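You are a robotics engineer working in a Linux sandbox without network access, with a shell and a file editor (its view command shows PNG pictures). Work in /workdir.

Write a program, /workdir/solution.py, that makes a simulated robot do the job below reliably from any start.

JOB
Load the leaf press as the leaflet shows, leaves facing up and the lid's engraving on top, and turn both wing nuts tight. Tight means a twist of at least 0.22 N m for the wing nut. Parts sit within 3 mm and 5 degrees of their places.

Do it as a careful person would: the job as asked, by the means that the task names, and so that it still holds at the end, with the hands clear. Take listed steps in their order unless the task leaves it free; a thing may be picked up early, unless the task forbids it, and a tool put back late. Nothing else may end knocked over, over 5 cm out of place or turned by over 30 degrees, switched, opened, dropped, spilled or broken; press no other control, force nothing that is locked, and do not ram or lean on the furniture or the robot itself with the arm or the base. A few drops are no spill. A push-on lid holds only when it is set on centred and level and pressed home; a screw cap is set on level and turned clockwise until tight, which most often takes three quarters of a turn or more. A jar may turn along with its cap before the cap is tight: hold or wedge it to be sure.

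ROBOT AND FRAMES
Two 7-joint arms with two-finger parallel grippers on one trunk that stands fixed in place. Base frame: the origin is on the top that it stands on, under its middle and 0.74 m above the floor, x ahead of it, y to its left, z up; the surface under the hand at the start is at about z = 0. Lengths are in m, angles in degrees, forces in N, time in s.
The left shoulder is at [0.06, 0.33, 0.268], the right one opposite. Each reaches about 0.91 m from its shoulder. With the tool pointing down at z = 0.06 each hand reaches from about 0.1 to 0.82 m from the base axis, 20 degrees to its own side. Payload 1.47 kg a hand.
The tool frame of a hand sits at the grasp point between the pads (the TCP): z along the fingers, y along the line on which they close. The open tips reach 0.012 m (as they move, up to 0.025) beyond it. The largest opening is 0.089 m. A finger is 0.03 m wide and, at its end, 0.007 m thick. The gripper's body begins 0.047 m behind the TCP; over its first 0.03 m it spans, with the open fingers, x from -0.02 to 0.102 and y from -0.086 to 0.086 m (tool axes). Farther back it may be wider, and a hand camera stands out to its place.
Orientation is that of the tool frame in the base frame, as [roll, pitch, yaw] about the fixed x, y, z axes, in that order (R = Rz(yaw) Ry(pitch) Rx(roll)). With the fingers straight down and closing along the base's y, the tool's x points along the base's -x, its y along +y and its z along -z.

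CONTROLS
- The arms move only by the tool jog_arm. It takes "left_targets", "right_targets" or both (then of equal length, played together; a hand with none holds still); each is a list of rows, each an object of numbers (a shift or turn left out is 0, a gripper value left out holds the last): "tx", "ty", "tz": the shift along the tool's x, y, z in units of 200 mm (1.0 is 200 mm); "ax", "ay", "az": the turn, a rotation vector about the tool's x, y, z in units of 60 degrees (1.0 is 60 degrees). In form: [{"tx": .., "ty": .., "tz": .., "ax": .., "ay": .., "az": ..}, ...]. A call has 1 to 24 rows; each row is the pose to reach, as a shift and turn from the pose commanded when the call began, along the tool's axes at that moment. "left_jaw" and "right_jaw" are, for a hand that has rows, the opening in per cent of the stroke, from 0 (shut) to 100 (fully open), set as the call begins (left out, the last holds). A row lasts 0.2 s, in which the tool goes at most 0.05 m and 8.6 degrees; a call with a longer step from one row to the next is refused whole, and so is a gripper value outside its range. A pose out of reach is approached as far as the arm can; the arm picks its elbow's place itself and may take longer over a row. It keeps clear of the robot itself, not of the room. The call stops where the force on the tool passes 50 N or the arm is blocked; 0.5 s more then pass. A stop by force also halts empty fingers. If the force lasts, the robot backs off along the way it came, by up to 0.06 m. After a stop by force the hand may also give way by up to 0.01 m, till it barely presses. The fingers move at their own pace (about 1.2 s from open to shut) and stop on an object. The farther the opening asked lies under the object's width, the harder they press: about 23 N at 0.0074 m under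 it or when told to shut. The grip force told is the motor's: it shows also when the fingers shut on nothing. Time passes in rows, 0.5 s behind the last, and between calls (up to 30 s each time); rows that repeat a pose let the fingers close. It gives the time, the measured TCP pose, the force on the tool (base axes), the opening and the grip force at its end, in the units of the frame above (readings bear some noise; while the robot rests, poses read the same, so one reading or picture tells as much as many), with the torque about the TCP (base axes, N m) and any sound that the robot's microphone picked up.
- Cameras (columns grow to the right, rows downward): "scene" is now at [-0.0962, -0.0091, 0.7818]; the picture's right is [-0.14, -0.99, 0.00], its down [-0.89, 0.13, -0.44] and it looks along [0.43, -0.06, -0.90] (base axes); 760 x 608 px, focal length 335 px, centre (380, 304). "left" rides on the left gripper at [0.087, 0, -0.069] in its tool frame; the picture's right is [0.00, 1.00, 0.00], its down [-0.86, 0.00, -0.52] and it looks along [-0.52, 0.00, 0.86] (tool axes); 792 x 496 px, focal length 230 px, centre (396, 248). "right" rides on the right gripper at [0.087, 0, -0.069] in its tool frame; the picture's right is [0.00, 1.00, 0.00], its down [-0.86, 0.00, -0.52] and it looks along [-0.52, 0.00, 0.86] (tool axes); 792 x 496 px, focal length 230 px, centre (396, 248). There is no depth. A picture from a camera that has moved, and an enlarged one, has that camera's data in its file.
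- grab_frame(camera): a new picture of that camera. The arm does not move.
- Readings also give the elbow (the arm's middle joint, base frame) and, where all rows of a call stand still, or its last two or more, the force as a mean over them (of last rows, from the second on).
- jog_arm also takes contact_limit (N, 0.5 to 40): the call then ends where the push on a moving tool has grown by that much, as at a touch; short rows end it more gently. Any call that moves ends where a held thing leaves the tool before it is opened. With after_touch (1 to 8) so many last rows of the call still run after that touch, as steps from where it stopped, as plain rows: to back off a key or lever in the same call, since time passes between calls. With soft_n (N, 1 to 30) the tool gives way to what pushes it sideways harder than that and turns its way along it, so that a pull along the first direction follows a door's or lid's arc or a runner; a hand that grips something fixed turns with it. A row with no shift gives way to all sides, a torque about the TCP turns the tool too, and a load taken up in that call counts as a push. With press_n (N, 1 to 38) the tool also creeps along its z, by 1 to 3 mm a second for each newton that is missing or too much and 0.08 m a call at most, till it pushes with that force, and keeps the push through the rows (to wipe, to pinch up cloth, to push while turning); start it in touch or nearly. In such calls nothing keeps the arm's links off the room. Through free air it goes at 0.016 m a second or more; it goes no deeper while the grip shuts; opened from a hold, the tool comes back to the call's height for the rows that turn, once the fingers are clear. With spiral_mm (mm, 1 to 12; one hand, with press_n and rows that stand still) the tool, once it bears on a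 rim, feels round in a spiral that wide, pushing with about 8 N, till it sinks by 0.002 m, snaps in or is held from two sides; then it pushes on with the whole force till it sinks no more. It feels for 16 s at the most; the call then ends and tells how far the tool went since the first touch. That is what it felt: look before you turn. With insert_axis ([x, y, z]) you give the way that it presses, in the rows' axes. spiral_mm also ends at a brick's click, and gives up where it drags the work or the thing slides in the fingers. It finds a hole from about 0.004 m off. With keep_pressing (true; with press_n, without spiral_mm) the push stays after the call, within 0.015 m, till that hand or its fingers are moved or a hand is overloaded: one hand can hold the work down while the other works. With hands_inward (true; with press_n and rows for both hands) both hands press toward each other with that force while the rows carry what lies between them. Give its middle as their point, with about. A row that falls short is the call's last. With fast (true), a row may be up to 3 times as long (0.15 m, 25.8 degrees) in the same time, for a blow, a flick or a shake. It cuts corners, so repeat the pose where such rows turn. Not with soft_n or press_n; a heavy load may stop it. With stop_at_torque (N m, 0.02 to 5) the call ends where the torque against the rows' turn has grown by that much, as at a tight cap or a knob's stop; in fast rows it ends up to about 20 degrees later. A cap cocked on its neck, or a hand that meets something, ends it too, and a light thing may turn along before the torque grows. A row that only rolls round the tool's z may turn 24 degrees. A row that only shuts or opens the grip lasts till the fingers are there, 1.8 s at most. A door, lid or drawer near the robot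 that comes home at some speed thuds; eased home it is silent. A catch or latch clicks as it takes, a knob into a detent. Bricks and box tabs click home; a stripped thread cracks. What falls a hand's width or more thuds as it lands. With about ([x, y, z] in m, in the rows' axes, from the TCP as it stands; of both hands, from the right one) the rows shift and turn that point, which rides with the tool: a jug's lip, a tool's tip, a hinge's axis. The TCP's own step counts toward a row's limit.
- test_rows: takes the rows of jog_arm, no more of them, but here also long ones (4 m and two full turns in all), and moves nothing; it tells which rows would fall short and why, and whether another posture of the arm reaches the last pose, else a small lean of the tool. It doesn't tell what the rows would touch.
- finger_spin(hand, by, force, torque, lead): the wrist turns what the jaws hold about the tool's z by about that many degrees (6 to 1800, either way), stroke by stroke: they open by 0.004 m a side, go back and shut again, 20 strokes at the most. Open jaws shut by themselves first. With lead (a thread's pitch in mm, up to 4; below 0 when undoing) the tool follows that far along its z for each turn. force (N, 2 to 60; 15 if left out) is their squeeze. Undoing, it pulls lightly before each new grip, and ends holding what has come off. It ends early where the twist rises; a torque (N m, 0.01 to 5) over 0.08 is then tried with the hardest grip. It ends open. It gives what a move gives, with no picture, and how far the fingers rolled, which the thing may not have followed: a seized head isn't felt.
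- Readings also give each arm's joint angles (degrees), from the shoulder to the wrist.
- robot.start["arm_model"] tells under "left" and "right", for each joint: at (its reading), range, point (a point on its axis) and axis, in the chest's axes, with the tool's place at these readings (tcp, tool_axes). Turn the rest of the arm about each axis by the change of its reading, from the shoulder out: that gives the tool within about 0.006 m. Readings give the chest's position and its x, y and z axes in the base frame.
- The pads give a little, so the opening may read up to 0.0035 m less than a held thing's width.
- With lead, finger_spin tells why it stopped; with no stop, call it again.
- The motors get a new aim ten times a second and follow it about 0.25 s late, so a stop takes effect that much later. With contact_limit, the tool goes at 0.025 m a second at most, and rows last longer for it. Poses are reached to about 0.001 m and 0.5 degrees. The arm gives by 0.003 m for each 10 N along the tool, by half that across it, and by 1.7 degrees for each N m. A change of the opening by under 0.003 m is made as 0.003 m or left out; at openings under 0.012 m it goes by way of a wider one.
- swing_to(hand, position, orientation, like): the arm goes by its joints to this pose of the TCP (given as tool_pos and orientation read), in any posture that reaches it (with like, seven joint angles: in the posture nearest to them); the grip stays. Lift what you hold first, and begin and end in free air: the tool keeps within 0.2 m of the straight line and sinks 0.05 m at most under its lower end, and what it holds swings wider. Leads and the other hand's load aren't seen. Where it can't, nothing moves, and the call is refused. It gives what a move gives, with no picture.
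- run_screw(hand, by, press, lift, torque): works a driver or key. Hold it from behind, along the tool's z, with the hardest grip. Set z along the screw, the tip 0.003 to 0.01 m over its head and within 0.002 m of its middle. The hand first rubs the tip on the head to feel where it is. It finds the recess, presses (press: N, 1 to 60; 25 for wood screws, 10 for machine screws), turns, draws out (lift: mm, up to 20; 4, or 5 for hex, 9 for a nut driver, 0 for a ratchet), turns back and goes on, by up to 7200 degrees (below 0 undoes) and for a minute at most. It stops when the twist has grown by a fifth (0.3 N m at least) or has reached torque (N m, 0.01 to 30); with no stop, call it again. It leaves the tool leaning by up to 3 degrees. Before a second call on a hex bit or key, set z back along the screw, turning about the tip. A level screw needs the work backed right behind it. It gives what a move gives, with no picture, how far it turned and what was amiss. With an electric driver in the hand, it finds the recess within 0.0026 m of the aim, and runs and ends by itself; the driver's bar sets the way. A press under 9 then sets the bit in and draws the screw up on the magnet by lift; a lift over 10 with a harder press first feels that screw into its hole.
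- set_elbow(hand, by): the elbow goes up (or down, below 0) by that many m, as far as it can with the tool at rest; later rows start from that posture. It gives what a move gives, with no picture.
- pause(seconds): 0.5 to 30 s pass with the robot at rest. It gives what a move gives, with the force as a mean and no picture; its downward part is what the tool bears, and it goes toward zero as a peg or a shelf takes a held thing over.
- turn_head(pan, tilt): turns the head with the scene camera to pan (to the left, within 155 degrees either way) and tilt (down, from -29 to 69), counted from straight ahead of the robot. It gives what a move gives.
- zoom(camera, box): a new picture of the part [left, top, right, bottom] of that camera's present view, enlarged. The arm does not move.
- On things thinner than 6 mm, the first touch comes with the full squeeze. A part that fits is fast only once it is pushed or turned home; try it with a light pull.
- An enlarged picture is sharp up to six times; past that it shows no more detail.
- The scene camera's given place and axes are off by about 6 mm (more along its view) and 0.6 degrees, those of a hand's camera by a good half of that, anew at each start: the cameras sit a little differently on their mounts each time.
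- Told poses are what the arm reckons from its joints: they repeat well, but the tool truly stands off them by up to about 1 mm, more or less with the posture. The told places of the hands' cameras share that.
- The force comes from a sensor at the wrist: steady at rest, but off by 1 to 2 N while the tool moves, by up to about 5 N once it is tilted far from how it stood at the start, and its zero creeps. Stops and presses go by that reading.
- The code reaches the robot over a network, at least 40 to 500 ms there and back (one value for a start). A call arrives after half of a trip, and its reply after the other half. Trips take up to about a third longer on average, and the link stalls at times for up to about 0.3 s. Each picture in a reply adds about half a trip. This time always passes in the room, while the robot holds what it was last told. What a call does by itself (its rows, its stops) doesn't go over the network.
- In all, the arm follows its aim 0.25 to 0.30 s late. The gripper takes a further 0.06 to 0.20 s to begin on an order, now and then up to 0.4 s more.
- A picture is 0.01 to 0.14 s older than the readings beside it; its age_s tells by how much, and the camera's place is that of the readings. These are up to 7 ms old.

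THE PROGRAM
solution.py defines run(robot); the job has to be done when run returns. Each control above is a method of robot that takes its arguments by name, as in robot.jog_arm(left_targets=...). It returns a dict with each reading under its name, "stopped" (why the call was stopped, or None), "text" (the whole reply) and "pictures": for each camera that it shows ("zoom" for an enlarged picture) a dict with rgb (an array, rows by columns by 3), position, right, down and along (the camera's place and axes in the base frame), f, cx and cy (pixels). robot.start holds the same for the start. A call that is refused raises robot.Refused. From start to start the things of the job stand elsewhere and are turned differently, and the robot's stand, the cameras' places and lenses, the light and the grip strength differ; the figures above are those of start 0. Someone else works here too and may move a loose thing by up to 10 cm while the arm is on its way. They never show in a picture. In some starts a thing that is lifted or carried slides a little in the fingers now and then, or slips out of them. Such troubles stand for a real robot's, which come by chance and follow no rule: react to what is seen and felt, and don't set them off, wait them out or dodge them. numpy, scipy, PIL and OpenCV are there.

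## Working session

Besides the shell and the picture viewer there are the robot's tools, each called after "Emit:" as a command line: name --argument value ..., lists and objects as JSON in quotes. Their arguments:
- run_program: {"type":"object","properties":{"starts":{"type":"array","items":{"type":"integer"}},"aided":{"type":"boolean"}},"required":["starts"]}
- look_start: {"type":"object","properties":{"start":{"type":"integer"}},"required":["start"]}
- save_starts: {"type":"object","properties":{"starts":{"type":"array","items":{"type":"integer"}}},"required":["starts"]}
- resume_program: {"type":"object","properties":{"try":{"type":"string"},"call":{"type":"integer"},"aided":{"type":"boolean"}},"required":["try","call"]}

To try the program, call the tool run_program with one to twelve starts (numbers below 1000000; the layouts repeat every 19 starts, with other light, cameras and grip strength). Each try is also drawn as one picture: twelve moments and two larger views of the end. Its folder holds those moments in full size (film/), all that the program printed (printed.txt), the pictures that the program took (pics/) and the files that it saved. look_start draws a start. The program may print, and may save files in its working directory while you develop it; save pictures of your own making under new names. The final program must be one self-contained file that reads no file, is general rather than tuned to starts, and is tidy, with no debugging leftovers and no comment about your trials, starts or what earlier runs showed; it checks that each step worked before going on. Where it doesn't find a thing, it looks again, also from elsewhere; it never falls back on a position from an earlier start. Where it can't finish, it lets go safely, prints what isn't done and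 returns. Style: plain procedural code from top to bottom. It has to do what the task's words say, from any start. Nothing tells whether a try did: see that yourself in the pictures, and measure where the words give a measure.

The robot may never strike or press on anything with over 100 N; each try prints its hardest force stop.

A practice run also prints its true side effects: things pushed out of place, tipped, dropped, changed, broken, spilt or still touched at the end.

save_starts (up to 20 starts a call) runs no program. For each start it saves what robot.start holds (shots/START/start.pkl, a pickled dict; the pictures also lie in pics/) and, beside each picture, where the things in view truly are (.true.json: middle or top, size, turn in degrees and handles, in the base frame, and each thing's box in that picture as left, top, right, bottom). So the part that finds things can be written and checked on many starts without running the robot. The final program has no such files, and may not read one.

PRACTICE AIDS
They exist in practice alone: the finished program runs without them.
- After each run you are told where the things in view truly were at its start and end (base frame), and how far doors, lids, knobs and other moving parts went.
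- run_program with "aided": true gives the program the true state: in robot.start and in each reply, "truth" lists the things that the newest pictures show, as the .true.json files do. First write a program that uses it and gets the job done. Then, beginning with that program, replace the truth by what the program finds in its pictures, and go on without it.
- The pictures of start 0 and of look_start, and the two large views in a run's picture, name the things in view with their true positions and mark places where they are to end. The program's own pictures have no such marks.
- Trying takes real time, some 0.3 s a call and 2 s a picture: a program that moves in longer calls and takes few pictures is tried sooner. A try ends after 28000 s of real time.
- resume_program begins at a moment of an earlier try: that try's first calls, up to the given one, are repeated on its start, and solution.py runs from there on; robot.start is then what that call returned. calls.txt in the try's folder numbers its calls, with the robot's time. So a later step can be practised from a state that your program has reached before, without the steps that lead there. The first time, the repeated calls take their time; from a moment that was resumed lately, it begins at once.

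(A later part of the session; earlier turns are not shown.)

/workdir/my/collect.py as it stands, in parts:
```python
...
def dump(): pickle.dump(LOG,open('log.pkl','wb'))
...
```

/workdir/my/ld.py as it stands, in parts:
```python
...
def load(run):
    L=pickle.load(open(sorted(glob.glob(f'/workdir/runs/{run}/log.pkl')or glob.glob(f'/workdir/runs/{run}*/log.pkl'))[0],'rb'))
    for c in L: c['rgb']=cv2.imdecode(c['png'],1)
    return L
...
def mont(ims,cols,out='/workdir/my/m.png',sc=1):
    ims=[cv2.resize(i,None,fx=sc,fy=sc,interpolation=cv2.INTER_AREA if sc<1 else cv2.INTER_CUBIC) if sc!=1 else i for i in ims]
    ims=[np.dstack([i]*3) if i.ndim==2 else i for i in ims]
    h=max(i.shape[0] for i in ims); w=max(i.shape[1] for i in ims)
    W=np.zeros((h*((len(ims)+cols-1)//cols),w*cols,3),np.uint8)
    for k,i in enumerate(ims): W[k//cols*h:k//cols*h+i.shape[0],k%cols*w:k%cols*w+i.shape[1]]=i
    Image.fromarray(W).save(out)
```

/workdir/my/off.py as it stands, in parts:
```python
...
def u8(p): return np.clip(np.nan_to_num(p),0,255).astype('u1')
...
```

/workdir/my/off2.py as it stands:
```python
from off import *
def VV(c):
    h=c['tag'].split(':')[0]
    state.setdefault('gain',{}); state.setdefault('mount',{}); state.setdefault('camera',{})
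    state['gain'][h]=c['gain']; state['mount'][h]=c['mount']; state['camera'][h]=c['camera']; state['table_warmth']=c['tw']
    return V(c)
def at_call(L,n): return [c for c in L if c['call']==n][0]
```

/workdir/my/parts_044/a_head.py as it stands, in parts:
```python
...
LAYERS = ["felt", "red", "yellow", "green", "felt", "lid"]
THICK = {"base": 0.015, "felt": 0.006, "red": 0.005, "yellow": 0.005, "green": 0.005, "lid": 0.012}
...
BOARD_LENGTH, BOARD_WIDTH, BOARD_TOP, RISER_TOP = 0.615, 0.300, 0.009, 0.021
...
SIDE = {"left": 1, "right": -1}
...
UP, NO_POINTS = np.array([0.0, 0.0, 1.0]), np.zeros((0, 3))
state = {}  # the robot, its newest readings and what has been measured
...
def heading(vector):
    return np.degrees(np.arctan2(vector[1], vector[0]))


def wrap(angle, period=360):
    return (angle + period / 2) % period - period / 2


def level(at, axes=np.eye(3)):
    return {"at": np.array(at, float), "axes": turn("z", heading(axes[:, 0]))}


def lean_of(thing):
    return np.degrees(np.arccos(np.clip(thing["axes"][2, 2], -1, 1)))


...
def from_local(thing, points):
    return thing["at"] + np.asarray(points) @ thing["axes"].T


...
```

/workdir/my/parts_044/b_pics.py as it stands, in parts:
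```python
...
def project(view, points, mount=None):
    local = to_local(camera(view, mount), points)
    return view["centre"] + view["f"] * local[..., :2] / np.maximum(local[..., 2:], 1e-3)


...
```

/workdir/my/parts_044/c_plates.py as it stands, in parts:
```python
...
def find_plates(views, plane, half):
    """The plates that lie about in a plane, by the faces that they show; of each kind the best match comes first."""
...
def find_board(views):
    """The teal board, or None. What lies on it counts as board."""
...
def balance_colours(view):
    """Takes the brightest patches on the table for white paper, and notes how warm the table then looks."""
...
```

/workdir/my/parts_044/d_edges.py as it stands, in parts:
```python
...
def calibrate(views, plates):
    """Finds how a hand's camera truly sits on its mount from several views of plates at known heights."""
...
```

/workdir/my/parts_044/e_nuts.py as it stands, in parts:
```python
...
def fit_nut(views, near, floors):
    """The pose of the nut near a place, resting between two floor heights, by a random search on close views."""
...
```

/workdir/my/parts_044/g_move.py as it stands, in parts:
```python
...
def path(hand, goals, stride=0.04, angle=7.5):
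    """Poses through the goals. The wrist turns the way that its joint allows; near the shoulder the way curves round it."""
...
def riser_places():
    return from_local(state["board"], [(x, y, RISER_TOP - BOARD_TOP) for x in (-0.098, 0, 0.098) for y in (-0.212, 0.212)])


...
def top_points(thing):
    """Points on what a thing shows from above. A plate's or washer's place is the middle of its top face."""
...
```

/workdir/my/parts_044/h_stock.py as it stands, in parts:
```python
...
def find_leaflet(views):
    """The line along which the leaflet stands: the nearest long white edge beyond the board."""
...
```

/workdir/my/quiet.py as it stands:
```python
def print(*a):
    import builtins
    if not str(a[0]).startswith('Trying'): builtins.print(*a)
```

```bash
cd /workdir/my/parts && cat g_move.py; grep -n "^def " a_head.py b_pics.py c_plates.py d_edges.py f_round.py
```

```text
# ---------------------------------------------------------------- moving the arms

class Trouble(Exception):
    """A step didn't work out."""


class OutOfReach(Trouble):
    """An arm can't get where it should."""


def control(name, **arguments):
    try:
        reply = getattr(state["robot"], name)(**arguments)
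    except state["robot"].Refused as refusal:
        raise Trouble(f"{name} was refused: {refusal}") from None
    state.update((key, value) for key, value in reply.items() if key.startswith(tuple(SIDE)))
    return reply


def pointing_down(at, yaw, tilt=0, roll=0):
    """A tool pose. Its camera side faces away from the yaw's direction, and a tilt raises that side."""
    return {"at": np.array(at, float), "axes": turn("z", yaw) @ turn("y", 180 + tilt) @ turn("x", roll)}


def yaw_of(pose):
    return heading(pose["axes"][:, 1]) - 90


def offset(pose, shift):
    return dict(pose, at=pose["at"] + shift)


def backed_off(pose, distance):
    return offset(pose, -distance * pose["axes"][:, 2])


def from_shoulder(hand, at):
    """Distance and bearing of a place from the hand's shoulder, seen from above."""
    way = at[:2] - SHOULDER[hand]
    return np.hypot(*way), heading(way)


def wrist_angle(hand, pose):
    """About where the arm's last joint stands at a pose, in the usual posture."""
    return SIDE[hand] * wrap(yaw_of(pose) - from_shoulder(hand, pose["at"])[1] - 180)


def crowding(pose):
    """0 where the wrist is well away from the columns that carry the arms; at over 2 neither arm gets there."""
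    return max(0.21 - min(from_shoulder(hand, backed_off(pose, 0.27)["at"])[0] for hand in SIDE), 0) / 0.03


def path(hand, goals, stride=0.04, angle=7.5):
    """Poses through the goals. The wrist turns the way that its joint allows; near the shoulder the way curves round it."""
    start, wrist, poses = tool(hand), state[hand + "_joint angles"][6], []
    for leg, goal in enumerate(goals):
        ends = np.array([from_shoulder(hand, pose["at"]) for pose in (start, goal)])
        spin = wrap(yaw_of(goal) - yaw_of(start))
        wrist += SIDE[hand] * (spin - ends[1, 1] + ends[0, 1])
        if abs(wrist) > 180:
            spin, wrist = spin - SIDE[hand] * np.sign(wrist) * 360, wrap(wrist)
        lean = Rotation.from_matrix(start["axes"].T @ turn("z", -spin) @ goal["axes"]).as_rotvec()
        line = np.linspace(start["at"], goal["at"], 50)
        outward = line[:, :2] - SHOULDER[hand]
        line[:, :2] += outward * np.maximum(np.linspace(*np.minimum(ends[:, 0], 0.29), 50) / np.hypot(*outward.T) - 1, 0)[:, None]
        along = np.r_[0, np.cumsum(np.linalg.norm(np.diff(line, axis=0), axis=1) + 1e-9)]
        if along[-1] < 0.001 and abs(spin) + np.degrees(np.linalg.norm(lean)) < 0.5 and goal is not goals[-1]:
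            continue
        rolls = along[-1] < 0.002 and np.linalg.norm(lean) < 0.01 and goal["axes"][2, 2] < -0.9998
        count = int(max(along[-1] / stride, np.hypot(spin, np.degrees(np.linalg.norm(lean))) / (max(angle, 18) if rolls else angle))) + 1
        poses += [{"at": np.array([np.interp(part * along[-1], along, coordinate) for coordinate in line.T]), "leg": leg,
                   "axes": turn("z", part * spin) @ start["axes"] @ Rotation.from_rotvec(part * lean).as_matrix()}
                  for part in np.arange(1, count + 1) / count]
        start = goal
    return poses


def rows(hand, poses):
    start, last, result = tool(hand), np.zeros(3), []
    for pose in poses:
        spin = Rotation.from_matrix(start["axes"].T @ pose["axes"]).as_rotvec(degrees=True)
        last = min(spin, spin * (1 - 360 / max(np.linalg.norm(spin), 1)), key=lambda way: np.linalg.norm(way - last))
        result.append(dict(zip(("tx", "ty", "tz", "ax", "ay", "az"), np.r_[to_local(start, pose["at"]) / 0.2, last / 60].tolist())))
    return {hand + "_targets": result}


def jog(hand, poses, opening=None, **options):
    """Plays the poses as rows and tells why they were stopped, if they were."""
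    if opening is not None:
        options[hand + "_jaw"] = float(np.clip(100 * opening / FULL_OPENING, 0, 100))
    return control("jog_arm", **rows(hand, poses), **options)["stopped"]


def reachable(hand, goals):
    poses = path(hand, goals, 0.2, 45)
    return len(poses) <= 24 and "every row is in reach" in control("test_rows", **rows(hand, poses))["text"]


def move(hand, goals, opening=None):
    """Goes through the goals in as many calls as that takes, and tries once more where the arm falls short."""
    shortfalls = 0
    while shortfalls < 2:
        poses = path(hand, goals)
        part = (poses + poses[-1:] * 2)[:24]
        stop = jog(hand, part, opening)
        if stop:
            raise Trouble(f"the {hand} arm was stopped: {stop}")
        here = tool(hand)
        gaps = [np.linalg.norm(here["at"] - pose["at"]) + 0.03 * np.linalg.norm(here["axes"] - pose["axes"]) for pose in part]
        if len(poses) < 23 and gaps[-1] < 0.005:
            return
        shortfalls += len(poses) < 23 or gaps[-1] > 0.015
        goals = goals[part[np.argmin(gaps)]["leg"]:]
    raise OutOfReach(f"the {hand} arm fell short")


def lift(hand, pose):
    """Goes up to a pose. An arm that is cramped on the way gets its elbow up, and the hand comes a little forward."""
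    try:
        move(hand, [pose])
    except OutOfReach:
        control("set_elbow", hand=hand, by=0.3)
        move(hand, [offset(pose, [0.04, 0, 0])])


def turning_place(hand, pose):
    """The pose moved to the nearest place where the hand can swing round, clear of the leaflet, the columns and the mast."""
    spots = grid(pose["at"], 0.25, 0.01).reshape(-1, 3)
    own, other, mast = (np.hypot(*(spots[:, :2] - foot).T) for foot in (SHOULDER[hand], SHOULDER[other_than(hand)], (0, 0)))
    free = (spots[:, 0] <= state["turning_line"]) & (spots[:, 0] > 0.15) & (own > 0.28) & (other > 0.27) & (mast > 0.21)
    spot = spots[np.argmin(np.linalg.norm(spots - pose["at"], axis=1) + ~free + np.maximum(own - 0.68, 0))]
    return dict(pose, at=spot) if state["held"] and state["held"]["thing"]["kind"] in THICK else pointing_down(spot, yaw_of(pose))


def route(hand, goal, height=CARRY_HEIGHT, start=None):
    """Goals that lead up, across and down to a pose. Wide turns are made where there is room for them."""
    start = start or tool(hand)
    above = [offset(pose, UP * max(height - pose["at"][2], 0)) for pose in (start, goal)]
    turning = abs(wrap(yaw_of(goal) - yaw_of(start))) > 25 or abs(wrist_angle(hand, goal) - wrist_angle(hand, start)) > 180
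    return [above[0], *[turning_place(hand, pose) for pose in above if turning], above[1], goal]


def raise_elbow(hand):
    """On long ways the elbow tends to sink toward the mast, where the arm would block itself."""
    inward = turn("z", from_shoulder(hand, tool(hand)["at"])[1] - 90 * SIDE[hand])[:2, 0]
    for allowed in (0.11, 0.07, 0.07, 0.07):
        if (state[hand + "_elbow"][:2] - SHOULDER[hand]) @ inward < allowed:
            return
        control("set_elbow", hand=hand, by=0.3)


def travel(hand, goal, opening=None, height=CARRY_HEIGHT):
    goals = route(hand, goal, height)
    if goals[0]["at"][2] > tool(hand)["at"][2] + 0.003:
        lift(hand, goals[0])
    move(hand, goals[1:], opening)
    if goal["at"][2] > CARRY_HEIGHT - 0.001 and lean_of(goal) > 160:
        raise_elbow(hand)


def align(hand, pose, tolerance=0.00035):
    """Corrects the small error with which a pose is reached."""
    for _ in range(5):
        here = tool(hand)
        if np.hypot(*(here["at"] - pose["at"])[:2]) < tolerance and abs(wrap(yaw_of(here) - yaw_of(pose))) < 600 * tolerance:
            return
        jog(hand, path(hand, [pose]) + [pose] * 4)


def feel(hand, shift, limit, stride=0.001):
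    """Moves straight on by shift, in short rows, till the push grows by limit. Tells whether it touched."""
    start = tool(hand)
    count = min(int(np.linalg.norm(shift) / stride) + 1, 24)
    return bool(jog(hand, [offset(start, shift * part / count) for part in range(1, count + 1)], contact_limit=limit))


def set_jaws(hand, opening):
    jog(hand, [tool(hand)], opening)
    return state[hand + "_opening"]


def park(hand):
    """Takes the hand aside, high up, and puts the arm into its usual posture."""
    pose = pointing_down([0.3, 0.42, 0.34] if hand == "left" else [0.25, -0.78, 0.3], 90 * SIDE[hand])
    like = [15, -48, -20, 134, -15, 92, -90] if hand == "left" else [25, -25, -83, 103, -26, 80, -145]
    if np.linalg.norm(tool(hand)["at"] - pose["at"]) < 0.01 and state[hand + "_joint angles"][5] > 0:
        return
    try:
        travel(hand, pose, height=0.15)
    except Trouble:
        if tool(hand)["at"][2] < CARRY_HEIGHT - 0.005:
            raise
    for _ in range(5):
        with suppress(Trouble):
            return control("swing_to", hand=hand, position=pose["at"].tolist(), like=like,
                           orientation=Rotation.from_matrix(pose["axes"]).as_euler("xyz", degrees=True).tolist())
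    if np.linalg.norm(tool(hand)["at"] - pose["at"]) > 0.01:
        raise OutOfReach(f"the {hand} hand can't be taken aside")


def other_than(hand):
    return "left" if hand == "right" else "right"


def use(hand):
    """Gets the other hand out of the way, and this one out of a posture with its wrist flipped over."""
    park(other_than(hand))
    if state[hand + "_joint angles"][5] < 0 and not state["held"]:
        park(hand)


def hands_for(at):
    """The hands that may reach a place, the better one first. Close to its shoulder an arm is cramped."""
    distance = {hand: from_shoulder(hand, at)[0] for hand in SIDE}
    hands = sorted(SIDE, key=lambda hand: distance[hand] if distance[hand] > 0.2 else 0.7)
    return hands[:1] + [hand for hand in hands[1:] if distance[hand] < 0.76]


# ---------------------------------------------------------------- room for the gripper

def fingertip(opening):
    """How far the fingertips reach beyond the TCP at an opening."""
    return np.interp(opening, [0, 0.013, 0.022, 0.036, 0.053, 0.071, 0.089], [0.0243, 0.0252, 0.0253, 0.0245, 0.0223, 0.0185, 0.0125])


def floor_height(points):
    on_board = np.all(np.abs(to_local(state["board"], points)[..., :2]) < (BOARD_WIDTH / 2, BOARD_LENGTH / 2), -1)
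    return on_board * BOARD_TOP


def riser_places():
    return from_local(state["board"], [(x, y, RISER_TOP - BOARD_TOP) for x in (-0.098, 0, 0.098) for y in (-0.212, 0.212)])


def bolt_tips(press):
    return from_local(press, [(end * BOLT_SPACING / 2, 0, BOLT_HEIGHT - THICK["base"]) for end in (-1, 1)])


def nut_middle(press, end):
    """Where the middle of the nut on a bolt is, going by how far it has been turned."""
    return bolt_tips(press)[end] + UP * (NUT_HEIGHT / 2 - PITCH * min(state["nuts_on"].get(end, 0), FREE_TURN) / 360)


def disc(centre, radius):
    spots = grid(np.zeros(3), radius, radius / 4).reshape(-1, 3)
    return centre + spots[np.linalg.norm(spots, axis=1) <= radius]


def top_points(thing):
    """Points on what a thing shows from above. A plate's or washer's place is the middle of its top face."""
    if thing["kind"] == "nut":
        return from_local(thing, NUT[:, :3])
    if thing["kind"] == "washer":
        return disc(thing["at"], WASHER_SIZE / 2)
    points = from_local(thing, grid(np.zeros(3), (LENGTH / 2, WIDTH / 2), 0.0045).reshape(-1, 3))
    if thing["kind"] != "base":
        return points
    return np.vstack([points + UP * state["stack"], *(disc(tip, 0.003) for tip in bolt_tips(thing)),
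                      *(disc(nut_middle(thing, end) + UP * NUT_HEIGHT / 2, 0.017) for end in state["nuts_on"])])


def obstacles(near, without=None):
    """Points on all that stands about a place: things, risers, pegs, the leaflet, the robot's feet and the floor."""
    board, leaflet = state["board"], state["leaflet"]
    parts = [top_points(thing) for thing in state["things"] if thing is not without]
    bar = grid(np.zeros(3), (0.02, 0.005), 0.005).reshape(-1, 3) @ board["axes"].T
    parts += [place + bar + end * board["axes"][:, 1] for place in riser_places() for end in (-0.045, 0.045)]
    parts += [grid(from_local(board, [-0.095, y, 0.009]), 0.005, 0.005).reshape(-1, 3) for y in (-0.026, 0.026)]
    parts.append(from_local(leaflet, [(0.364 * z, y, z) for z in np.arange(0, 0.27, 0.008) for y in np.arange(-0.5, 0.7, 0.01)]))
    parts += [disc(np.r_[foot, z], radius + 0.02 * (z < 0.02)) for z in (0.015, 0.08, 0.15, 0.22, 0.3, 0.45)
              for foot, radius in ((SHOULDER["left"], 0.045), (SHOULDER["right"], 0.045), ((0, 0), 0.03)) if z <= 0.3 or radius < 0.04]
    for half, step in ((0.06, 0.002), (0.21, 0.005 if without and without["kind"] in THICK else 0.02)):
        floor = grid(near * [1, 1, 0], half, step).reshape(-1, 3)
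        parts.append(floor + np.outer(floor_height(floor), UP))
    points = np.vstack(parts)
    return points[np.hypot(*(points - near)[:, :2].T) < 0.3]


def room(pose, points, opening, width=0.0, margin=0.002):
    """How much farther the gripper could go along its z (below 0: it is too deep) while closing from opening to width."""
    x, y, z = to_local(pose, points).T
    y, tip = np.abs(y), fingertip(width)
    finger = ((0.015, 0.007, 0), (0.008, 0.0125, 0.0075), (0.015, 0.014, 0.017), (0.015, 0.019, 0.039), (0.015, 0.033, 0.05))
    boxes = [(-half, half, width / 2, opening / 2 + thick, tip - rise) for half, thick, rise in finger]
    boxes += [(-0.025, 0.025, 0, opening / 2 + 0.04, -0.044), (-0.04, 0.105, 0, 0.05, -0.044), (-0.055, 0.125, 0, 0.055, -0.075)]
    return min(np.min(z[(x > back - margin) & (x < front + margin) & (y > inner - margin) & (y < outer + margin)], initial=1) - end
               for back, front, inner, outer, end in boxes)


# ---------------------------------------------------------------- looking

def photo(hand, box=None):
    """A picture from a hand's camera, or of a part of its view, once the arm has settled."""
    if state.get("settled") != (hand, state[hand + "_joint angles"]):
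        control("pause", seconds=0.8)
        state["settled"] = (hand, state[hand + "_joint angles"])
    reply = control("grab_frame", camera=hand) if box is None else control("zoom", camera=hand, box=[float(edge) for edge in box])
    return make_view(hand, *reply["pictures"].values())


def view_from(hand, pose):
    """What the hand's camera would be at a pose of the tool."""
    axes, f, centre = state["lens"][hand]
    return {"hand": hand, "f": f, "centre": centre, "told_at": from_local(pose, state["camera"][hand]), "told_axes": pose["axes"] @ axes}


def close_up(hand, point, half):
    """An enlarged picture of the level square that reaches half (m) to either side of a point."""
    view = view_from(hand, tool(hand))
    corners, centre = project(view, grid(point, half, half).reshape(-1, 3)), view["centre"]
    size = centre * np.clip(np.max(np.ptp(corners, axis=0) / centre) / 2, 1 / 6, 1)
    middle = np.clip((corners.min(0) + corners.max(0)) / 2, size, 2 * centre - size)
    return photo(hand, np.r_[middle - size, middle + size])


def shows(view, points):
    """Whether all the points lie in the picture and clear of the fingers."""
    right, down = (project(view, points) - view["centre"]).T
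    return np.abs(right).max() < view["centre"][0] and -view["centre"][1] < down.min() and down.max() < 0.15 * view["f"]


def with_eye_at(hand, eye, yaw):
    pose = pointing_down(eye, yaw)
    return offset(pose, -pose["axes"] @ state["camera"][hand])


def go_to_first(hand, poses, opening=None):
    """Travels to the first of these poses that is clear and in reach."""
    tried = 0
    for pose in poses:
        if from_shoulder(hand, pose["at"])[0] > 0.22 and crowding(pose) < 1.5 and room(pose, obstacles(pose["at"]), FULL_OPENING, margin=0.01) > 0.015:
            if reachable(hand, route(hand, pose)):
                return travel(hand, pose, opening)
            tried += 1
            if tried > 25:
                break
    raise OutOfReach(f"the {hand} hand can't get where it would look from")


def look_down_on(hand, point, height, behind=0.0, avoid=(), yaws=range(0, 360, 30), whole=None):
    """Brings the camera as nearly over a point as it can, or so far past it, away from the places to avoid and with the whole in view."""
    use(hand)
    options, yaw_now = [], yaw_of(tool(hand))
    for yaw in yaws:
        for shift in grid(np.zeros(3), 0.5 * height, height / 8).reshape(-1, 3):
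            eye = point + UP * height + shift - behind * turn("z", yaw)[:, 0]
            pose = with_eye_at(hand, eye, yaw)
            ahead = (point - eye) @ pose["axes"][:, 0] / height
            if -0.55 < ahead < 0.06 and all(np.linalg.norm(eye - other) > 0.36 * height for other in avoid):
                cut_off = whole is not None and not shows(view_from(hand, pose), whole)
                options.append((np.linalg.norm(shift) + 0.0002 * (abs(wrist_angle(hand, pose)) + abs(wrap(yaw - yaw_now))) + cut_off, pose))
    go_to_first(hand, [pose for _, pose in sorted(options, key=lambda option: option[0])])


a_head.py:36:def turn(axes, angles):
a_head.py:40:def heading(vector):
a_head.py:44:def wrap(angle, period=360):
a_head.py:48:def level(at, axes=np.eye(3)):
a_head.py:52:def lean_of(thing):
a_head.py:56:def shifted(thing, step):
a_head.py:61:def from_local(thing, points):
a_head.py:65:def to_local(thing, points):
a_head.py:69:def along_ray(eye, point, height):
a_head.py:74:def tool(hand):
b_pics.py:3:def make_view(hand, picture):
b_pics.py:11:def camera(view, mount=None):
b_pics.py:17:def project(view, points, mount=None):
b_pics.py:22:def sample(view, pixels):
b_pics.py:30:def grid(centre, half, step):
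b_pics.py:37:def top_view(views, points):
b_pics.py:51:def peaks(score, spacing, floor, count):
c_plates.py:3:def ramp(value, low, high):
c_plates.py:7:def colour_masks(picture):
c_plates.py:23:def find_plates(views, plane, half):
c_plates.py:68:def find_board(views):
c_plates.py:83:def balance_colours(view):
d_edges.py:3:def outline(length, width, holes=False):
d_edges.py:15:def find_edges(view, thing, shape, reach, mount=None):
d_edges.py:39:def edge_gaps(view, thing, edges, bloom, mount=None):
d_edges.py:45:def tempered(gaps, tolerance):
d_edges.py:49:def fit_outline(views, thing, shape, reaches, leeway):
d_edges.py:64:def fit_level(views, thing, shape, reaches):
d_edges.py:68:def support(view, plate, shape, reach):
d_edges.py:75:def calibrate(views, plates):
f_round.py:3:def ring_means(picture, step, inner, outer, sectors=1):
f_round.py:13:def find_bolt(view, near, half, least):
f_round.py:28:def find_washers(views, centre, half):
f_round.py:40:def find_nut_spots(views, centre, half):
```

```bash
cd /workdir/my/parts && cat a_head.py b_pics.py; sed -n 1,22p c_plates.py; sed -n 66,100p c_plates.py; cat d_edges.py; cat ../off.py
```

```text
"""Load the leaf press as its leaflet shows and turn both wing nuts tight."""
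from contextlib import suppress
from itertools import product

import cv2
import numpy as np
from scipy.ndimage import gaussian_filter, gaussian_filter1d, maximum_filter
from scipy.optimize import least_squares, minimize
from scipy.spatial import KDTree
from scipy.spatial.transform import Rotation

LAYERS = ["felt", "red", "yellow", "green", "felt", "lid"]
THICK = {"base": 0.015, "felt": 0.006, "red": 0.005, "yellow": 0.005, "green": 0.005, "lid": 0.012}
LENGTH, WIDTH = 0.180, 0.054
BOLT_SPACING, BOLT_HEIGHT = 0.140, 0.064
BOARD_LENGTH, BOARD_WIDTH, BOARD_TOP, RISER_TOP = 0.615, 0.300, 0.009, 0.021
WASHER_SIZE, WASHER_THICK = 0.022, 0.004
NUT_SPAN, NUT_HEIGHT, HUB_RADIUS, HUB_HEIGHT = 0.0356, 0.019, 0.00665, 0.0094
NUT_LEANS = (0, 90, 117)  # how a nut rests: upright, on the side of its hub, or on its hub's rim and both wings
WING = np.array([(5.6, 2.6), (12, 4.3), (17.5, 10.9), (17.8, 12.2), (17.2, 17.2), (15.6, 19), (12, 19), (5.6, 9.4)]) / 1000
SIDE = {"left": 1, "right": -1}
SHOULDER = {"left": np.array([0.06, 0.33]), "right": np.array([0.06, -0.33])}
FULL_OPENING, CARRY_HEIGHT = 0.089, 0.13
NUT_GRIP_HEIGHT = 0.0272  # of the TCP over an upright nut's middle: the fingertips stay just above the hub
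NUT_OPENING = NUT_SPAN + 0.0105
PITCH, FREE_TURN = 0.001, 2160  # of the thread, and the degrees from the bolt's tip down to the washer
PRESS_DEPTH = 0.006  # aiming so far too low, the arm presses with about 10 N
SEATED, TIGHT = 0.15, 0.35  # N m
UP, NO_POINTS = np.array([0.0, 0.0, 1.0]), np.zeros((0, 3))

state = {}  # the robot, its newest readings and what has been measured


# ---------------------------------------------------------------- geometry

def turn(axes, angles):
    return Rotation.from_euler(axes, angles, degrees=True).as_matrix()


def heading(vector):
    return np.degrees(np.arctan2(vector[1], vector[0]))


def wrap(angle, period=360):
    return (angle + period / 2) % period - period / 2


def level(at, axes=np.eye(3)):
    return {"at": np.array(at, float), "axes": turn("z", heading(axes[:, 0]))}


def lean_of(thing):
    return np.degrees(np.arccos(np.clip(thing["axes"][2, 2], -1, 1)))


def shifted(thing, step):
    """The thing shifted by step[:3] and turned about its own place by step[3:6], in base axes."""
    return dict(thing, at=thing["at"] + step[:3], axes=Rotation.from_rotvec(step[3:6]).as_matrix() @ thing["axes"])


def from_local(thing, points):
    return thing["at"] + np.asarray(points) @ thing["axes"].T


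def to_local(thing, points):
    return (np.asarray(points) - thing["at"]) @ thing["axes"]


def along_ray(eye, point, height):
    """Where the line of sight through a point comes to a height."""
    return eye + (point - eye) * (height - eye[2]) / (point[2] - eye[2])


def tool(hand):
    return {"at": np.array(state[hand + "_tool_pos"]), "axes": turn("xyz", state[hand + "_orientation"])}


# ---------------------------------------------------------------- pictures

def make_view(hand, picture):
    """A white-balanced picture with the camera's told place; state["mount"] holds the correction to that."""
    rgb = (picture["rgb"] * state["gain"][hand]).astype(np.float32)
    return {"rgb": rgb, "hand": hand, "f": picture["f"], "centre": np.array([picture["cx"], picture["cy"]]),
            "told_at": from_local(tool(hand), state["camera"][hand]),
            "told_axes": np.column_stack([picture["right"], picture["down"], picture["along"]])}


def camera(view, mount=None):
    mount = state["mount"][view["hand"]] if mount is None else mount
    return {"at": view["told_at"] + view["told_axes"] @ mount[:3],
            "axes": view["told_axes"] @ Rotation.from_rotvec(mount[3:]).as_matrix()}


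def project(view, points, mount=None):
    local = to_local(camera(view, mount), points)
    return view["centre"] + view["f"] * local[..., :2] / np.maximum(local[..., 2:], 1e-3)


def sample(view, pixels):
    """Colours at a 2-D array of pixel places; NaN outside the picture and where the fingers may be in the way."""
    spots = np.clip(pixels - 0.5, -9, 9999).astype(np.float32)
    colours = cv2.remap(view["rgb"], spots, None, cv2.INTER_LINEAR, borderValue=(np.nan,) * 3)
    colours[pixels[..., 1] - view["centre"][1] > 0.15 * view["f"]] = np.nan
    return colours


def grid(centre, half, step):
    """Level points round a centre, indexed [x, y]."""
    counts = np.round(np.broadcast_to(half, 2) / step).astype(int)
    x, y = np.meshgrid(*(np.arange(-n, n + 1) * step for n in counts), indexing="ij")
    return centre + np.stack([x, y, 0 * x], -1)


def top_view(views, points):
    """What the views show at a grid of points; later views lie over earlier ones."""
    picture = np.full(points.shape, np.nan, np.float32)
    for view in views:
        pixels = project(view, points)
        middle = np.array(points.shape[:2]) // 2
        shrink = np.linalg.norm(pixels[tuple(middle)] - pixels[tuple(middle + [0, 1])])
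        if shrink > 1.2:
            view = dict(view, rgb=cv2.GaussianBlur(view["rgb"], (0, 0), 0.45 * min(shrink, 12)))
        colours = sample(view, pixels)
        picture = np.where(np.isfinite(colours), colours, picture)
    return picture


def peaks(score, spacing, floor, count):
    """Indices of the highest local maxima, best first."""
    found = np.argwhere((score == maximum_filter(score, spacing)) & (score > floor))
    return [tuple(index) for index in found[np.argsort(-score[tuple(found.T)])][:count]]


# ---------------------------------------------------------------- the board and the plates: base, layers and lid

def ramp(value, low, high):
    return np.nan_to_num(np.clip((value - low) / (high - low), 0, 1))


def colour_masks(picture):
    """Soft masks of the colours that matter. The table, paler than the press, counts half as wood."""
    log = np.log(picture + 5)
    red, green, blue = np.moveaxis(log, -1, 0)
    masks = {"plain": ramp(np.ptp(log, axis=-1), 0.22, 0.12) * ramp(picture.max(-1), 45, 70),
             "teal": ramp(green - red, 0.1, 0.2) * ramp(blue - green, 0.3, 0.2) * ramp(blue - green, -0.2, -0.1),
             "red": ramp(red - green, 0.45, 0.6),
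             "yellow": ramp(green - blue, 0.5, 0.7) * ramp(red - green, 0.0, 0.08),
             "green": ramp(green - blue, 0.15, 0.3) * ramp(green - red, 0.05, 0.15)}
    leaves = np.maximum.reduce([masks["red"], masks["yellow"], masks["green"]])
    masks["paper"] = np.maximum(masks["plain"], cv2.dilate(leaves, np.ones((3, 3))))
    warm = (ramp(red - blue, 0.1, 0.2) + ramp(red - blue - state["table_warmth"], 0.05, 0.13)) / 2
    masks["wood"] = warm * (1 - leaves)
    return masks




def find_board(views):
    """The teal board, or None. What lies on it counts as board."""
    points = grid(np.array([0.3, -0.17, BOARD_TOP]), (0.26, 0.55), 0.002)
    teal = cv2.morphologyEx((colour_masks(top_view(views, points))["teal"] > 0.5).astype(np.uint8), cv2.MORPH_OPEN, np.ones((5, 5)))
    count, labels, stats, _ = cv2.connectedComponentsWithStats(teal)
    if count < 2:
        return None
    spots = points[labels == 1 + stats[1:, cv2.CC_STAT_AREA].argmax()]
    middle, size, yaw = cv2.minAreaRect(spots[:, :2].astype(np.float32))
    if abs(max(size) - BOARD_LENGTH) > 0.04 or abs(min(size) - BOARD_WIDTH) > 0.025:
        return None
    board = {"at": np.array([*middle, BOARD_TOP]), "axes": turn("z", wrap(yaw, 90))}
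    return fit_level(views[:1], board, outline(BOARD_WIDTH, BOARD_LENGTH), (0.006, 0.004))


def balance_colours(view):
    """Takes the brightest patches on the table for white paper, and notes how warm the table then looks."""
    picture = top_view([view], grid(np.array([0.3, -0.17, RISER_TOP]), (0.17, 0.5), 0.004)).reshape(-1, 3)
    picture = picture[np.isfinite(picture).all(1)]
    low, high = np.percentile(picture[:, 2], [94, 98])
    gain = 230 / np.median(picture[(picture[:, 2] >= low) & (picture[:, 2] <= high)], 0)
    state["gain"][view["hand"]] *= gain
    view["rgb"] *= gain
    warmth = np.log((picture[:, 0] * gain[0] + 5) / (picture[:, 2] * gain[2] + 5))
    state["table_warmth"] = np.median(warmth[warmth > 0.15])


# ---------------------------------------------------------------- fitting outlines to edges

def outline(length, width, holes=False):
    """Points on a rectangle's sides, and on the plates' holes, with their outward normals."""
    rows = []
    for side in (1, -1):
        rows += [(x, side * width / 2, 0, 0, side, 0) for x in np.linspace(0.01 - length / 2, length / 2 - 0.01, 41)]
        rows += [(side * length / 2, y, 0, side, 0, 0) for y in np.linspace(0.009 - width / 2, width / 2 - 0.009, 15)]
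        for angle in np.radians(range(0, 360, 20)) if holes else ():
            x, y = np.cos(angle), np.sin(angle)
            rows.append((side * BOLT_SPACING / 2 + 0.00375 * x, 0.00375 * y, 0, -x, -y, 0))
    return np.array(rows, float)


def find_edges(view, thing, shape, reach, mount=None):
    """Searches across each outline point for the place where the colour changes most."""
    points, normals = from_local(thing, shape[:, :3]), shape[:, 3:] @ thing["axes"].T
    tangents = np.cross(thing["axes"][:, 2], normals)
    offsets = np.linspace(-1.6 * reach, 1.6 * reach, 65)
    lines = points[:, None] + offsets[:, None] * normals[:, None]
    colours = np.mean([sample(view, project(view, lines + shift * tangents[:, None], mount)) for shift in (-0.0006, 0, 0.0006)], 0)
    pixels, along, across = (project(view, points + 1e-4 * way, mount) for way in (0, tangents, normals))
    direction = (along - pixels)[:, ::-1] * [1, -1]
    direction /= np.linalg.norm(direction, axis=1, keepdims=True) + 1e-9
    scale = np.sum((across - pixels) * direction, 1) * 1e4
    spread = np.clip(max(0.0003, 0.7 / np.median(np.abs(scale))) / (offsets[1] - offsets[0]), 1.5, 6)
    change = np.linalg.norm(gaussian_filter1d(colours, spread, 1, order=1), axis=2)[:, 11:-11] * spread * 2.5
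    good = np.isfinite(change).all(1)
    change = np.nan_to_num(change)
    best = change.argmax(1)
    good &= (best > 0) & (best < change.shape[1] - 1) & (change.max(1) > 12)
    before, peak, after = (change[good, best[good] + shift] for shift in (-1, 0, 1))
    found = offsets[11] + (best[good] + (after - before) / (4 * peak - 2 * before - 2 * after + 1e-9)) * (offsets[1] - offsets[0])
    side_shows = np.sum((camera(view, mount)["at"] - points) * normals, 1)[good] > 0
    return {"shape": shape[good], "weight": np.where(side_shows, 0.35, 1.0), "scale": scale[good], "direction": direction[good],
            "pixels": project(view, points[good] + found[:, None] * normals[good], mount)}


def edge_gaps(view, thing, edges, bloom, mount=None):
    """How far, in metres, the outline lies outside the edges found. Bright things look wider by bloom."""
    pixels = project(view, from_local(thing, edges["shape"][:, :3]), mount)
    return np.sum((pixels - edges["pixels"]) * edges["direction"], 1) / edges["scale"] + bloom


def tempered(gaps, tolerance):
    return np.sign(gaps) * np.sqrt(np.log1p((gaps / tolerance) ** 2))


def fit_outline(views, thing, shape, reaches, leeway):
    """Moves a thing, within about its leeway in six coordinates, till its outline lies on the edges in the views."""
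    leeway, step = np.r_[leeway, 0.0002], np.zeros(7)
    for reach in reaches:
        found = [find_edges(view, shifted(thing, step * leeway), shape, reach) for view in views]

        def gaps(step):
            moved = shifted(thing, step * leeway)
            return np.concatenate([edge_gaps(view, moved, edges, step[6] * leeway[6]) for view, edges in zip(views, found)])

        weight = np.concatenate([edges["weight"] for edges in found])
        step = least_squares(lambda step: np.r_[weight * tempered(gaps(step), reach / 8), step], step).x
    return dict(shifted(thing, step * leeway), support=np.sum(np.abs(gaps(step)) < reach / 3) / len(shape) / len(views))


def fit_level(views, thing, shape, reaches):
    return fit_outline(views, thing, shape, reaches, (0.01, 0.01, 1e-7, 1e-7, 1e-7, 0.1))


def support(view, plate, shape, reach):
    """The share of a plate's sides or of its ends, whichever is less, at which the view has an edge."""
    edges = find_edges(view, plate, shape, reach)
    on_ends = edges["shape"][np.abs(edge_gaps(view, plate, edges, 0)) < reach / 2, 3] != 0
    return min(np.sum(on_ends) / np.sum(shape[:, 3] != 0), np.sum(~on_ends) / np.sum(shape[:, 3] == 0))


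def calibrate(views, plates):
    """Finds how a hand's camera truly sits on its mount from several views of plates at known heights."""
    hand, shape = views[0]["hand"], outline(LENGTH, WIDTH)
    leeway = np.r_[[0.008] * 3, [0.01] * 3, 0.0003, np.tile([0.02, 0.02, 0.1], len(plates))]
    step = np.zeros(len(leeway))

    def unpack(step):
        values = step * leeway
        moved = [shifted(plate, np.array([x, y, 0, 0, 0, yaw])) for plate, (x, y, yaw) in zip(plates, values[7:].reshape(-1, 3))]
        return values[:6], values[6], moved

    stages = [(count, reach) for count in range(1, len(views) + 1) for reach in (0.014 if count < 4 else 0.008, 0.005)]
    for count, reach in stages + [(len(views), 0.003), (len(views), 0.002)]:
        mount, _, moved = unpack(step)
        found = [(view, index, find_edges(view, plate, shape, reach, mount)) for view in views[:count] for index, plate in enumerate(moved)]
        weight = np.concatenate([edges["weight"] for _, _, edges in found])

        def gaps(step):
            mount, bloom, moved = unpack(step)
            return np.concatenate([edge_gaps(view, moved[index], edges, bloom, mount) for view, index, edges in found])

        step = least_squares(lambda step: np.r_[weight * tempered(gaps(step), reach / 6), step], step, max_nfev=12).x
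    state["mount"][hand] = unpack(step)[0]
    return np.sum(np.abs(gaps(step)) < 0.0006) / len(shape) / len(plates) / len(views)


import sys,glob,time
from ld import *
src=''.join(open(f).read() for f in sorted(glob.glob('/workdir/my/parts/*.py')))
exec(compile(src,'sol','exec'))
def setup(L):
    state.update(gain={h:np.ones(3) for h in SIDE},camera={h:np.array([.0868,0,-.0695]) for h in SIDE},mount={h:np.zeros(6) for h in SIDE})
    for h in SIDE:
        cs=[c for c in L if c['tag']==h+':survey']
        if cs: balance_colours(V(cs[0]))
def V(c):
    state.update({k:v for k,v in c['S'].items()}); v=make_view(c['tag'].split(':')[0],c); v['tag']=c['tag']; v['S']=c['S']; return v
def u8(p): return np.clip(np.nan_to_num(p),0,255).astype('u1')
import pickle
def cal(s):
    L=load(f'013_start{s}'); setup(L); M=pickle.load(open('/workdir/my/mounts.pkl','rb'))
    for h in SIDE: state['mount'][h]=M[s,h]
    return L
def nutsets(s):
    L=cal(s); T=[t for t in L[0]['all'] if t['name']=='wing nut']
    vs=[V(c) for c in L if c['tag'].endswith('z:nut')]
    for k in(0,3):
        g=vs[k:k+3]
        yield g,min(T,key=lambda t:np.linalg.norm(project(g[0],np.array(t['centre']))-[396,248]))
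```

```bash
cd /workdir/my && cat > t60.py <<'E'
from off2 import *
import os
for d in sorted(glob.glob('/workdir/runs/04[034]_start*')):
    r=os.path.basename(d)
    sts=sorted(glob.glob(d+'/state_*.pkl'),key=lambda f:int(f.split('_')[-1][:-4]))
    if not os.path.exists(d+'/log.pkl'): continue
    L=pickle.load(open(d+'/log.pkl','rb'))
    T=[u for c in L if c['truth'] for u in c['truth'] if 'teal' in u['name']]
    if not T: continue
    u=T[-1]; out=[]
    for f in (sts[3],sts[-1]):
        b=pickle.load(open(f,'rb'))['board']
        out.append(f"{np.round((b['at']-u['centre'])[:2]*1e3,1)} {wrap(heading(b['axes'][:,0])-u['yaw'],90):.2f}")
    print(r,np.round(u['centre'],4),{k:u[k] for k in u if 'size' in k},out,flush=True)
E
timeout 500 python t60.py
```

```text
040_start58 [ 0.312 -0.189  0.011] {'size': [0.615, 0.3, 0.021]} ['[-0.9 -0.8] -0.47', '[-0.5 -0.4] -0.49']
040_start59 [ 0.325 -0.075  0.011] {'size': [0.615, 0.3, 0.021]} ['[-0.1  0.9] 0.05', '[-0.1  0.9] 0.05']
040_start62 [ 0.312 -0.207  0.011] {'size': [0.615, 0.3, 0.021]} ['[ 0.8 -1.3] -0.13', '[ 0.8 -1.3] -0.13']
040_start65 [ 0.322 -0.131  0.011] {'size': [0.615, 0.3, 0.021]} ['[ 0.8 -1.6] -0.20', '[ 0.8 -1.6] -0.20']
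040_start66 [ 0.325 -0.125  0.011] {'size': [0.615, 0.3, 0.021]} ['[-0.2  0.6] -0.04', '[-0.2  0.6] -0.04']
040_start69 [ 0.334 -0.097  0.011] {'size': [0.615, 0.3, 0.021]} ['[-0.2  0.6] -0.17', '[-0.2  0.6] -0.17']
040_start70 [ 0.334 -0.115  0.011] {'size': [0.615, 0.3, 0.021]} ['[0.4 0.7] 0.19', '[0.6 1.1] 0.18']
040_start71 [ 0.329 -0.107  0.011] {'size': [0.615, 0.3, 0.021]} ['[-0.3 -1.1] 0.27', '[-0.3 -1.1] 0.30']
040_start72 [ 0.316 -0.11   0.011] {'size': [0.615, 0.3, 0.021]} ['[0.8 0.7] -0.18', '[0.8 0.7] -0.18']
040_start73 [ 0.325 -0.075  0.011] {'size': [0.615, 0.3, 0.021]} ['[-1.   2.6] 0.21', '[-1.7  3.1] 0.13']
040_start74 [ 0.347 -0.283  0.011] {'size': [0.615, 0.3, 0.021]} ['[-0.9 -1.1] -0.48', '[-0.9 -1.1] -0.48']
040_start75 [ 0.281 -0.176  0.011] {'size': [0.615, 0.3, 0.021]} ['[1.  1.3] 0.10', '[1.  1.3] 0.10']
043_start76 [ 0.325 -0.113  0.011] {'size': [0.615, 0.3, 0.021]} ['[ 0.3 -3. ] -0.37', '[ 0.3 -3. ] -0.37']
043_start77 [ 0.312 -0.189  0.011] {'size': [0.615, 0.3, 0.021]} ['[0.3 0.7] -0.53', '[0.2 0.7] -0.51']
043_start79 [ 0.308 -0.229  0.011] {'size': [0.615, 0.3, 0.021]} ['[0.5 1.1] -0.24', '[0.6 1.1] -0.19']
043_start80 [ 0.345 -0.089  0.011] {'size': [0.615, 0.3, 0.021]} ['[ 1.  -0.6] -0.40', '[ 1.  -0.6] -0.40']
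043_start82 [ 0.325 -0.075  0.011] {'size': [0.615, 0.3, 0.021]} ['[0.5 2.7] 0.06', '[1.1 2.8] -0.02']
043_start83 [ 0.325 -0.075  0.011] {'size': [0.615, 0.3, 0.021]} ['[-1.6 -1.4] -0.08', '[-1.6 -1.4] -0.08']
043_start86 [ 0.332 -0.083  0.011] {'size': [0.615, 0.3, 0.021]} ['[-0.  -0.6] -0.30', '[-0.  -0.6] -0.30']
043_start87 [ 0.321 -0.092  0.011] {'size': [0.615, 0.3, 0.021]} ['[1.9 0.8] 0.34', '[1.9 0.7] 0.35']
043_start88 [ 0.334 -0.097  0.011] {'size': [0.615, 0.3, 0.021]} ['[-1.2 -1.3] -0.06', '[-1.2 -1.3] -0.06']
043_start90 [ 0.329 -0.107  0.011] {'size': [0.615, 0.3, 0.021]} ['[-0.6  0.2] 0.45', '[-0.6  0.2] 0.45']
043_start92 [ 0.325 -0.075  0.011] {'size': [0.615, 0.3, 0.021]} ['[0.8 0.5] 0.08', '[0.8 0.5] 0.08']
043_start93 [ 0.347 -0.283  0.011] {'size': [0.615, 0.3, 0.021]} ['[0.4 2.6] -0.24', '[0.4 2.6] -0.24']
044_start100 [ 0.312 -0.207  0.011] {'size': [0.615, 0.3, 0.021]} ['[ 0.7 -5.6] -0.46', '[ 0.7 -5.6] -0.46']
044_start101 [ 0.325 -0.075  0.011] {'size': [0.615, 0.3, 0.021]} ['[0.6 0.6] 0.16', '[0.6 0.6] 0.16']
044_start103 [ 0.322 -0.131  0.011] {'size': [0.615, 0.3, 0.021]} ['[1.2 0.2] -0.04', '[1.2 0.2] -0.04']
044_start104 [ 0.325 -0.125  0.011] {'size': [0.615, 0.3, 0.021]} ['[1.3 1.4] -0.07', '[0.9 1.5] -0.02']
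044_start108 [ 0.334 -0.115  0.011] {'size': [0.615, 0.3, 0.021]} ['[-0.2 -0.3] 0.35', '[-0.2 -0.3] 0.35']
044_start109 [ 0.329 -0.107  0.011] {'size': [0.615, 0.3, 0.021]} ['[-0.4 -1.8] 0.18', '[-0.4 -1.8] 0.18']
044_start110 [ 0.316 -0.11   0.011] {'size': [0.615, 0.3, 0.021]} ['[0.7 0.8] -0.36', '[0.7 0.8] -0.36']
044_start111 [ 0.325 -0.075  0.011] {'size': [0.615, 0.3, 0.021]} ['[-0.2  2.2] -0.11', '[-0.2  2.2] -0.11']
044_start113 [ 0.281 -0.177  0.011] {'size': [0.615, 0.3, 0.021]} ['[0.5 0.3] -0.12', '[0.3 0.8] -0.09']
044_start96 [ 0.312 -0.189  0.011] {'size': [0.615, 0.3, 0.021]} ['[0.1 1.3] 0.59', '[0.1 1.3] 0.59']
044_start97 [ 0.325 -0.075  0.011] {'size': [0.615, 0.3, 0.021]} ['[0.8 0.3] 0.11', '[0.8 0.3] 0.11']
044_start98 [ 0.308 -0.228  0.011] {'size': [0.615, 0.3, 0.021]} ['[-0.3  1.5] -0.75', '[-0.3  1.5] -0.75']
```

```bash
cd /workdir/runs/045_start122 && ls pics/*.png | sed 's/pics\///; s/.png//' | sort -n | head -40 | tr '\n' ' '; head -70 calls.txt | awk '{printf "%s:%s ",$1,$4}'; cat /workdir/my/ld.py
```

```text
000_left 000_right 000_scene 011_left 015_left 019_left 023_left 027_left 031_left 035_left 044_right 048_right 052_right 056_right 059_right 063_right 067_right 072_right 073_zoom 074_zoom 075_zoom 076_zoom 081_zoom 082_zoom 083_zoom 088_zoom 093_zoom 097_zoom 105_zoom 109_zoom 114_zoom 121_zoom 127_right 138_zoom 145_zoom 155_zoom 156_zoom 157_zoom 161_zoom 166_right 1:jog_arm 2:jog_arm 3:swing_to 4:test_rows 5:jog_arm 6:jog_arm 7:pause 8:grab_frame 9:jog_arm 10:pause 11:grab_frame 12:jog_arm 13:pause 14:grab_frame 15:jog_arm 16:pause 17:grab_frame 18:jog_arm 19:pause 20:grab_frame 21:jog_arm 22:pause 23:grab_frame 24:jog_arm 25:pause 26:grab_frame 27:jog_arm 28:jog_arm 29:swing_to 30:test_rows 31:jog_arm 32:pause 33:grab_frame 34:jog_arm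 35:pause 36:grab_frame 37:jog_arm 38:pause 39:grab_frame 40:jog_arm 41:pause 42:grab_frame 43:jog_arm 44:pause 45:grab_frame 46:jog_arm 47:pause 48:grab_frame 49:jog_arm 50:pause 51:grab_frame 52:test_rows 53:jog_arm 54:pause 55:grab_frame 56:zoom 57:zoom 58:zoom 59:zoom 60:test_rows 61:jog_arm 62:pause 63:zoom 64:zoom 65:zoom 66:test_rows 67:jog_arm 68:pause 69:zoom 70:test_rows import pickle,numpy as np,cv2,glob,json
from scipy.spatial.transform import Rotation as Rot
from PIL import Image
np.set_printoptions(precision=4,suppress=True,linewidth=200)
def load(run):
    L=pickle.load(open(sorted(glob.glob(f'/workdir/runs/{run}/log.pkl')or glob.glob(f'/workdir/runs/{run}*/log.pkl'))[0],'rb'))
    for c in L: c['rgb']=cv2.imdecode(c['png'],1)
    return L
def tool(c,h):
    return np.array(c['S'][h+'_tool_pos']),Rot.from_euler('xyz',c['S'][h+'_orientation'],degrees=True).as_matrix()
def mont(ims,cols,out='/workdir/my/m.png',sc=1):
    ims=[cv2.resize(i,None,fx=sc,fy=sc,interpolation=cv2.INTER_AREA if sc<1 else cv2.INTER_CUBIC) if sc!=1 else i for i in ims]
    ims=[np.dstack([i]*3) if i.ndim==2 else i for i in ims]
    h=max(i.shape[0] for i in ims); w=max(i.shape[1] for i in ims)
    W=np.zeros((h*((len(ims)+cols-1)//cols),w*cols,3),np.uint8)
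    for k,i in enumerate(ims): W[k//cols*h:k//cols*h+i.shape[0],k%cols*w:k%cols*w+i.shape[1]]=i
    Image.fromarray(W).save(out)
```

```bash
cd /workdir/my && cat > t61.py <<'E'
from off2 import *
D='/workdir/runs/045_start122/pics/'
def PV(name,hand):
    j=json.load(open(D+name+'.json')); rgb=np.array(Image.open(D+name+'.png').convert('RGB'))
    return {"rgb":(rgb*state['gain'][hand]).astype(np.float32),"hand":hand,"f":j['f'],"centre":np.array([j['cx'],j['cy']]),"told_at":np.array(j['position']),"told_axes":np.column_stack([j['right'],j['down'],j['along']])}
state.update(gain={h:np.ones(3) for h in SIDE},mount={h:np.zeros(6) for h in SIDE},things=[],stack=0.039,nuts_on={})
for hand,ns in (('left',[11,15,19,23,27,31,35]),('right',[44,48,52,56,59,63,67])):
    view=PV(f'{ns[0]:03d}_{hand}',hand); balance_colours(view); board=find_board([view]); state['board']=board
    places = riser_places()[(SIDE[hand] + 1) // 2::2]
    plates = [dict(plate, at=np.r_[plate["at"][:2], RISER_TOP + THICK[plate["kind"]]])
                  for plate in find_plates([view], level(places[1] + 0.006 * UP), (0.17, 0.14))
                  if plate["kind"] in LAYERS and np.hypot(*(places - plate["at"])[:, :2].T).min() < 0.02]
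    print(hand,calibrate([PV(f'{n:03d}_{hand}',hand) for n in ns[1:]],plates),state['mount'][hand]*1e3)
views=[PV('072_right','right')]+[PV(f'{n:03d}_zoom','right') for n in (73,74,75,76)]
state['board']=find_board(views); print(state['board']['at'],heading(state['board']['axes'][:,0]))
state['leaflet']=find_leaflet(views)
pickle.dump(state,open('/tmp/s122.pkl','wb'))
ims=[]
for hand in SIDE:
  for ns in ((639,643,647),(665,669,673),(827,831,836)):
    vs=[PV(f'{n}_zoom',hand) for n in ns]
    n=fit_nut(vs,np.array([.166,-.213,.011]),(0,.009)); print(hand,n['at'],n['score'],lean_of(n),heading(n['axes'][:,0]),top_points(n)[:,2].min())
    if hand=='left':
      for v in vs:
        im=u8(v['rgb']).copy()
        for p in project(v,top_points(n))[::3]: cv2.circle(im,tuple(int(q) for q in p),1,(255,0,0),-1)
        e=from_local(state['board'],[(-.15,y,0) for y in np.arange(-.3,.3,.002)])
        for p in project(v,e): cv2.circle(im,tuple(int(np.clip(q,-99,9999)) for q in p),1,(255,255,0),-1)
        ims.append(cv2.resize(im,(500,int(500*im.shape[0]/im.shape[1]))))
mont(ims,3)
E
python t61.py
```

```text
left 0.7197420634920634 [1.562  1.2288 0.4291 5.3676 4.3004 1.8504]
right 0.6220238095238095 [ 2.2409 -0.8162 -0.2009  6.7763 -7.5508 -3.5588]
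[ 0.3227 -0.1301  0.009 ] 3.8586762182820817
left [ 0.1677 -0.2144  0.0073] 157.1940460205078 97.26619483444254 152.55136494347244 0.000191372647011385
left [ 0.1678 -0.2144  0.0068] 157.61597981568912 96.32690902253113 -27.7542376322875 -6.0660226851762776e-05
left [ 0.1674 -0.2145  0.0062] 144.59839665648238 94.35985662591267 153.00328983844926 -0.00040699084024346105
right [ 0.1706 -0.2169  0.007 ] 152.7234344482422 95.83523828258629 -27.49484152484598 6.375986207978433e-05
right [ 0.1706 -0.217   0.0068] 153.46066190287414 95.94325160096679 152.796124652176 -0.00016369238387249543
right [ 0.17   -0.2167  0.0052] 123.10424739783663 95.41976418074536 -26.477510455146184 -0.0012715279270700316
```

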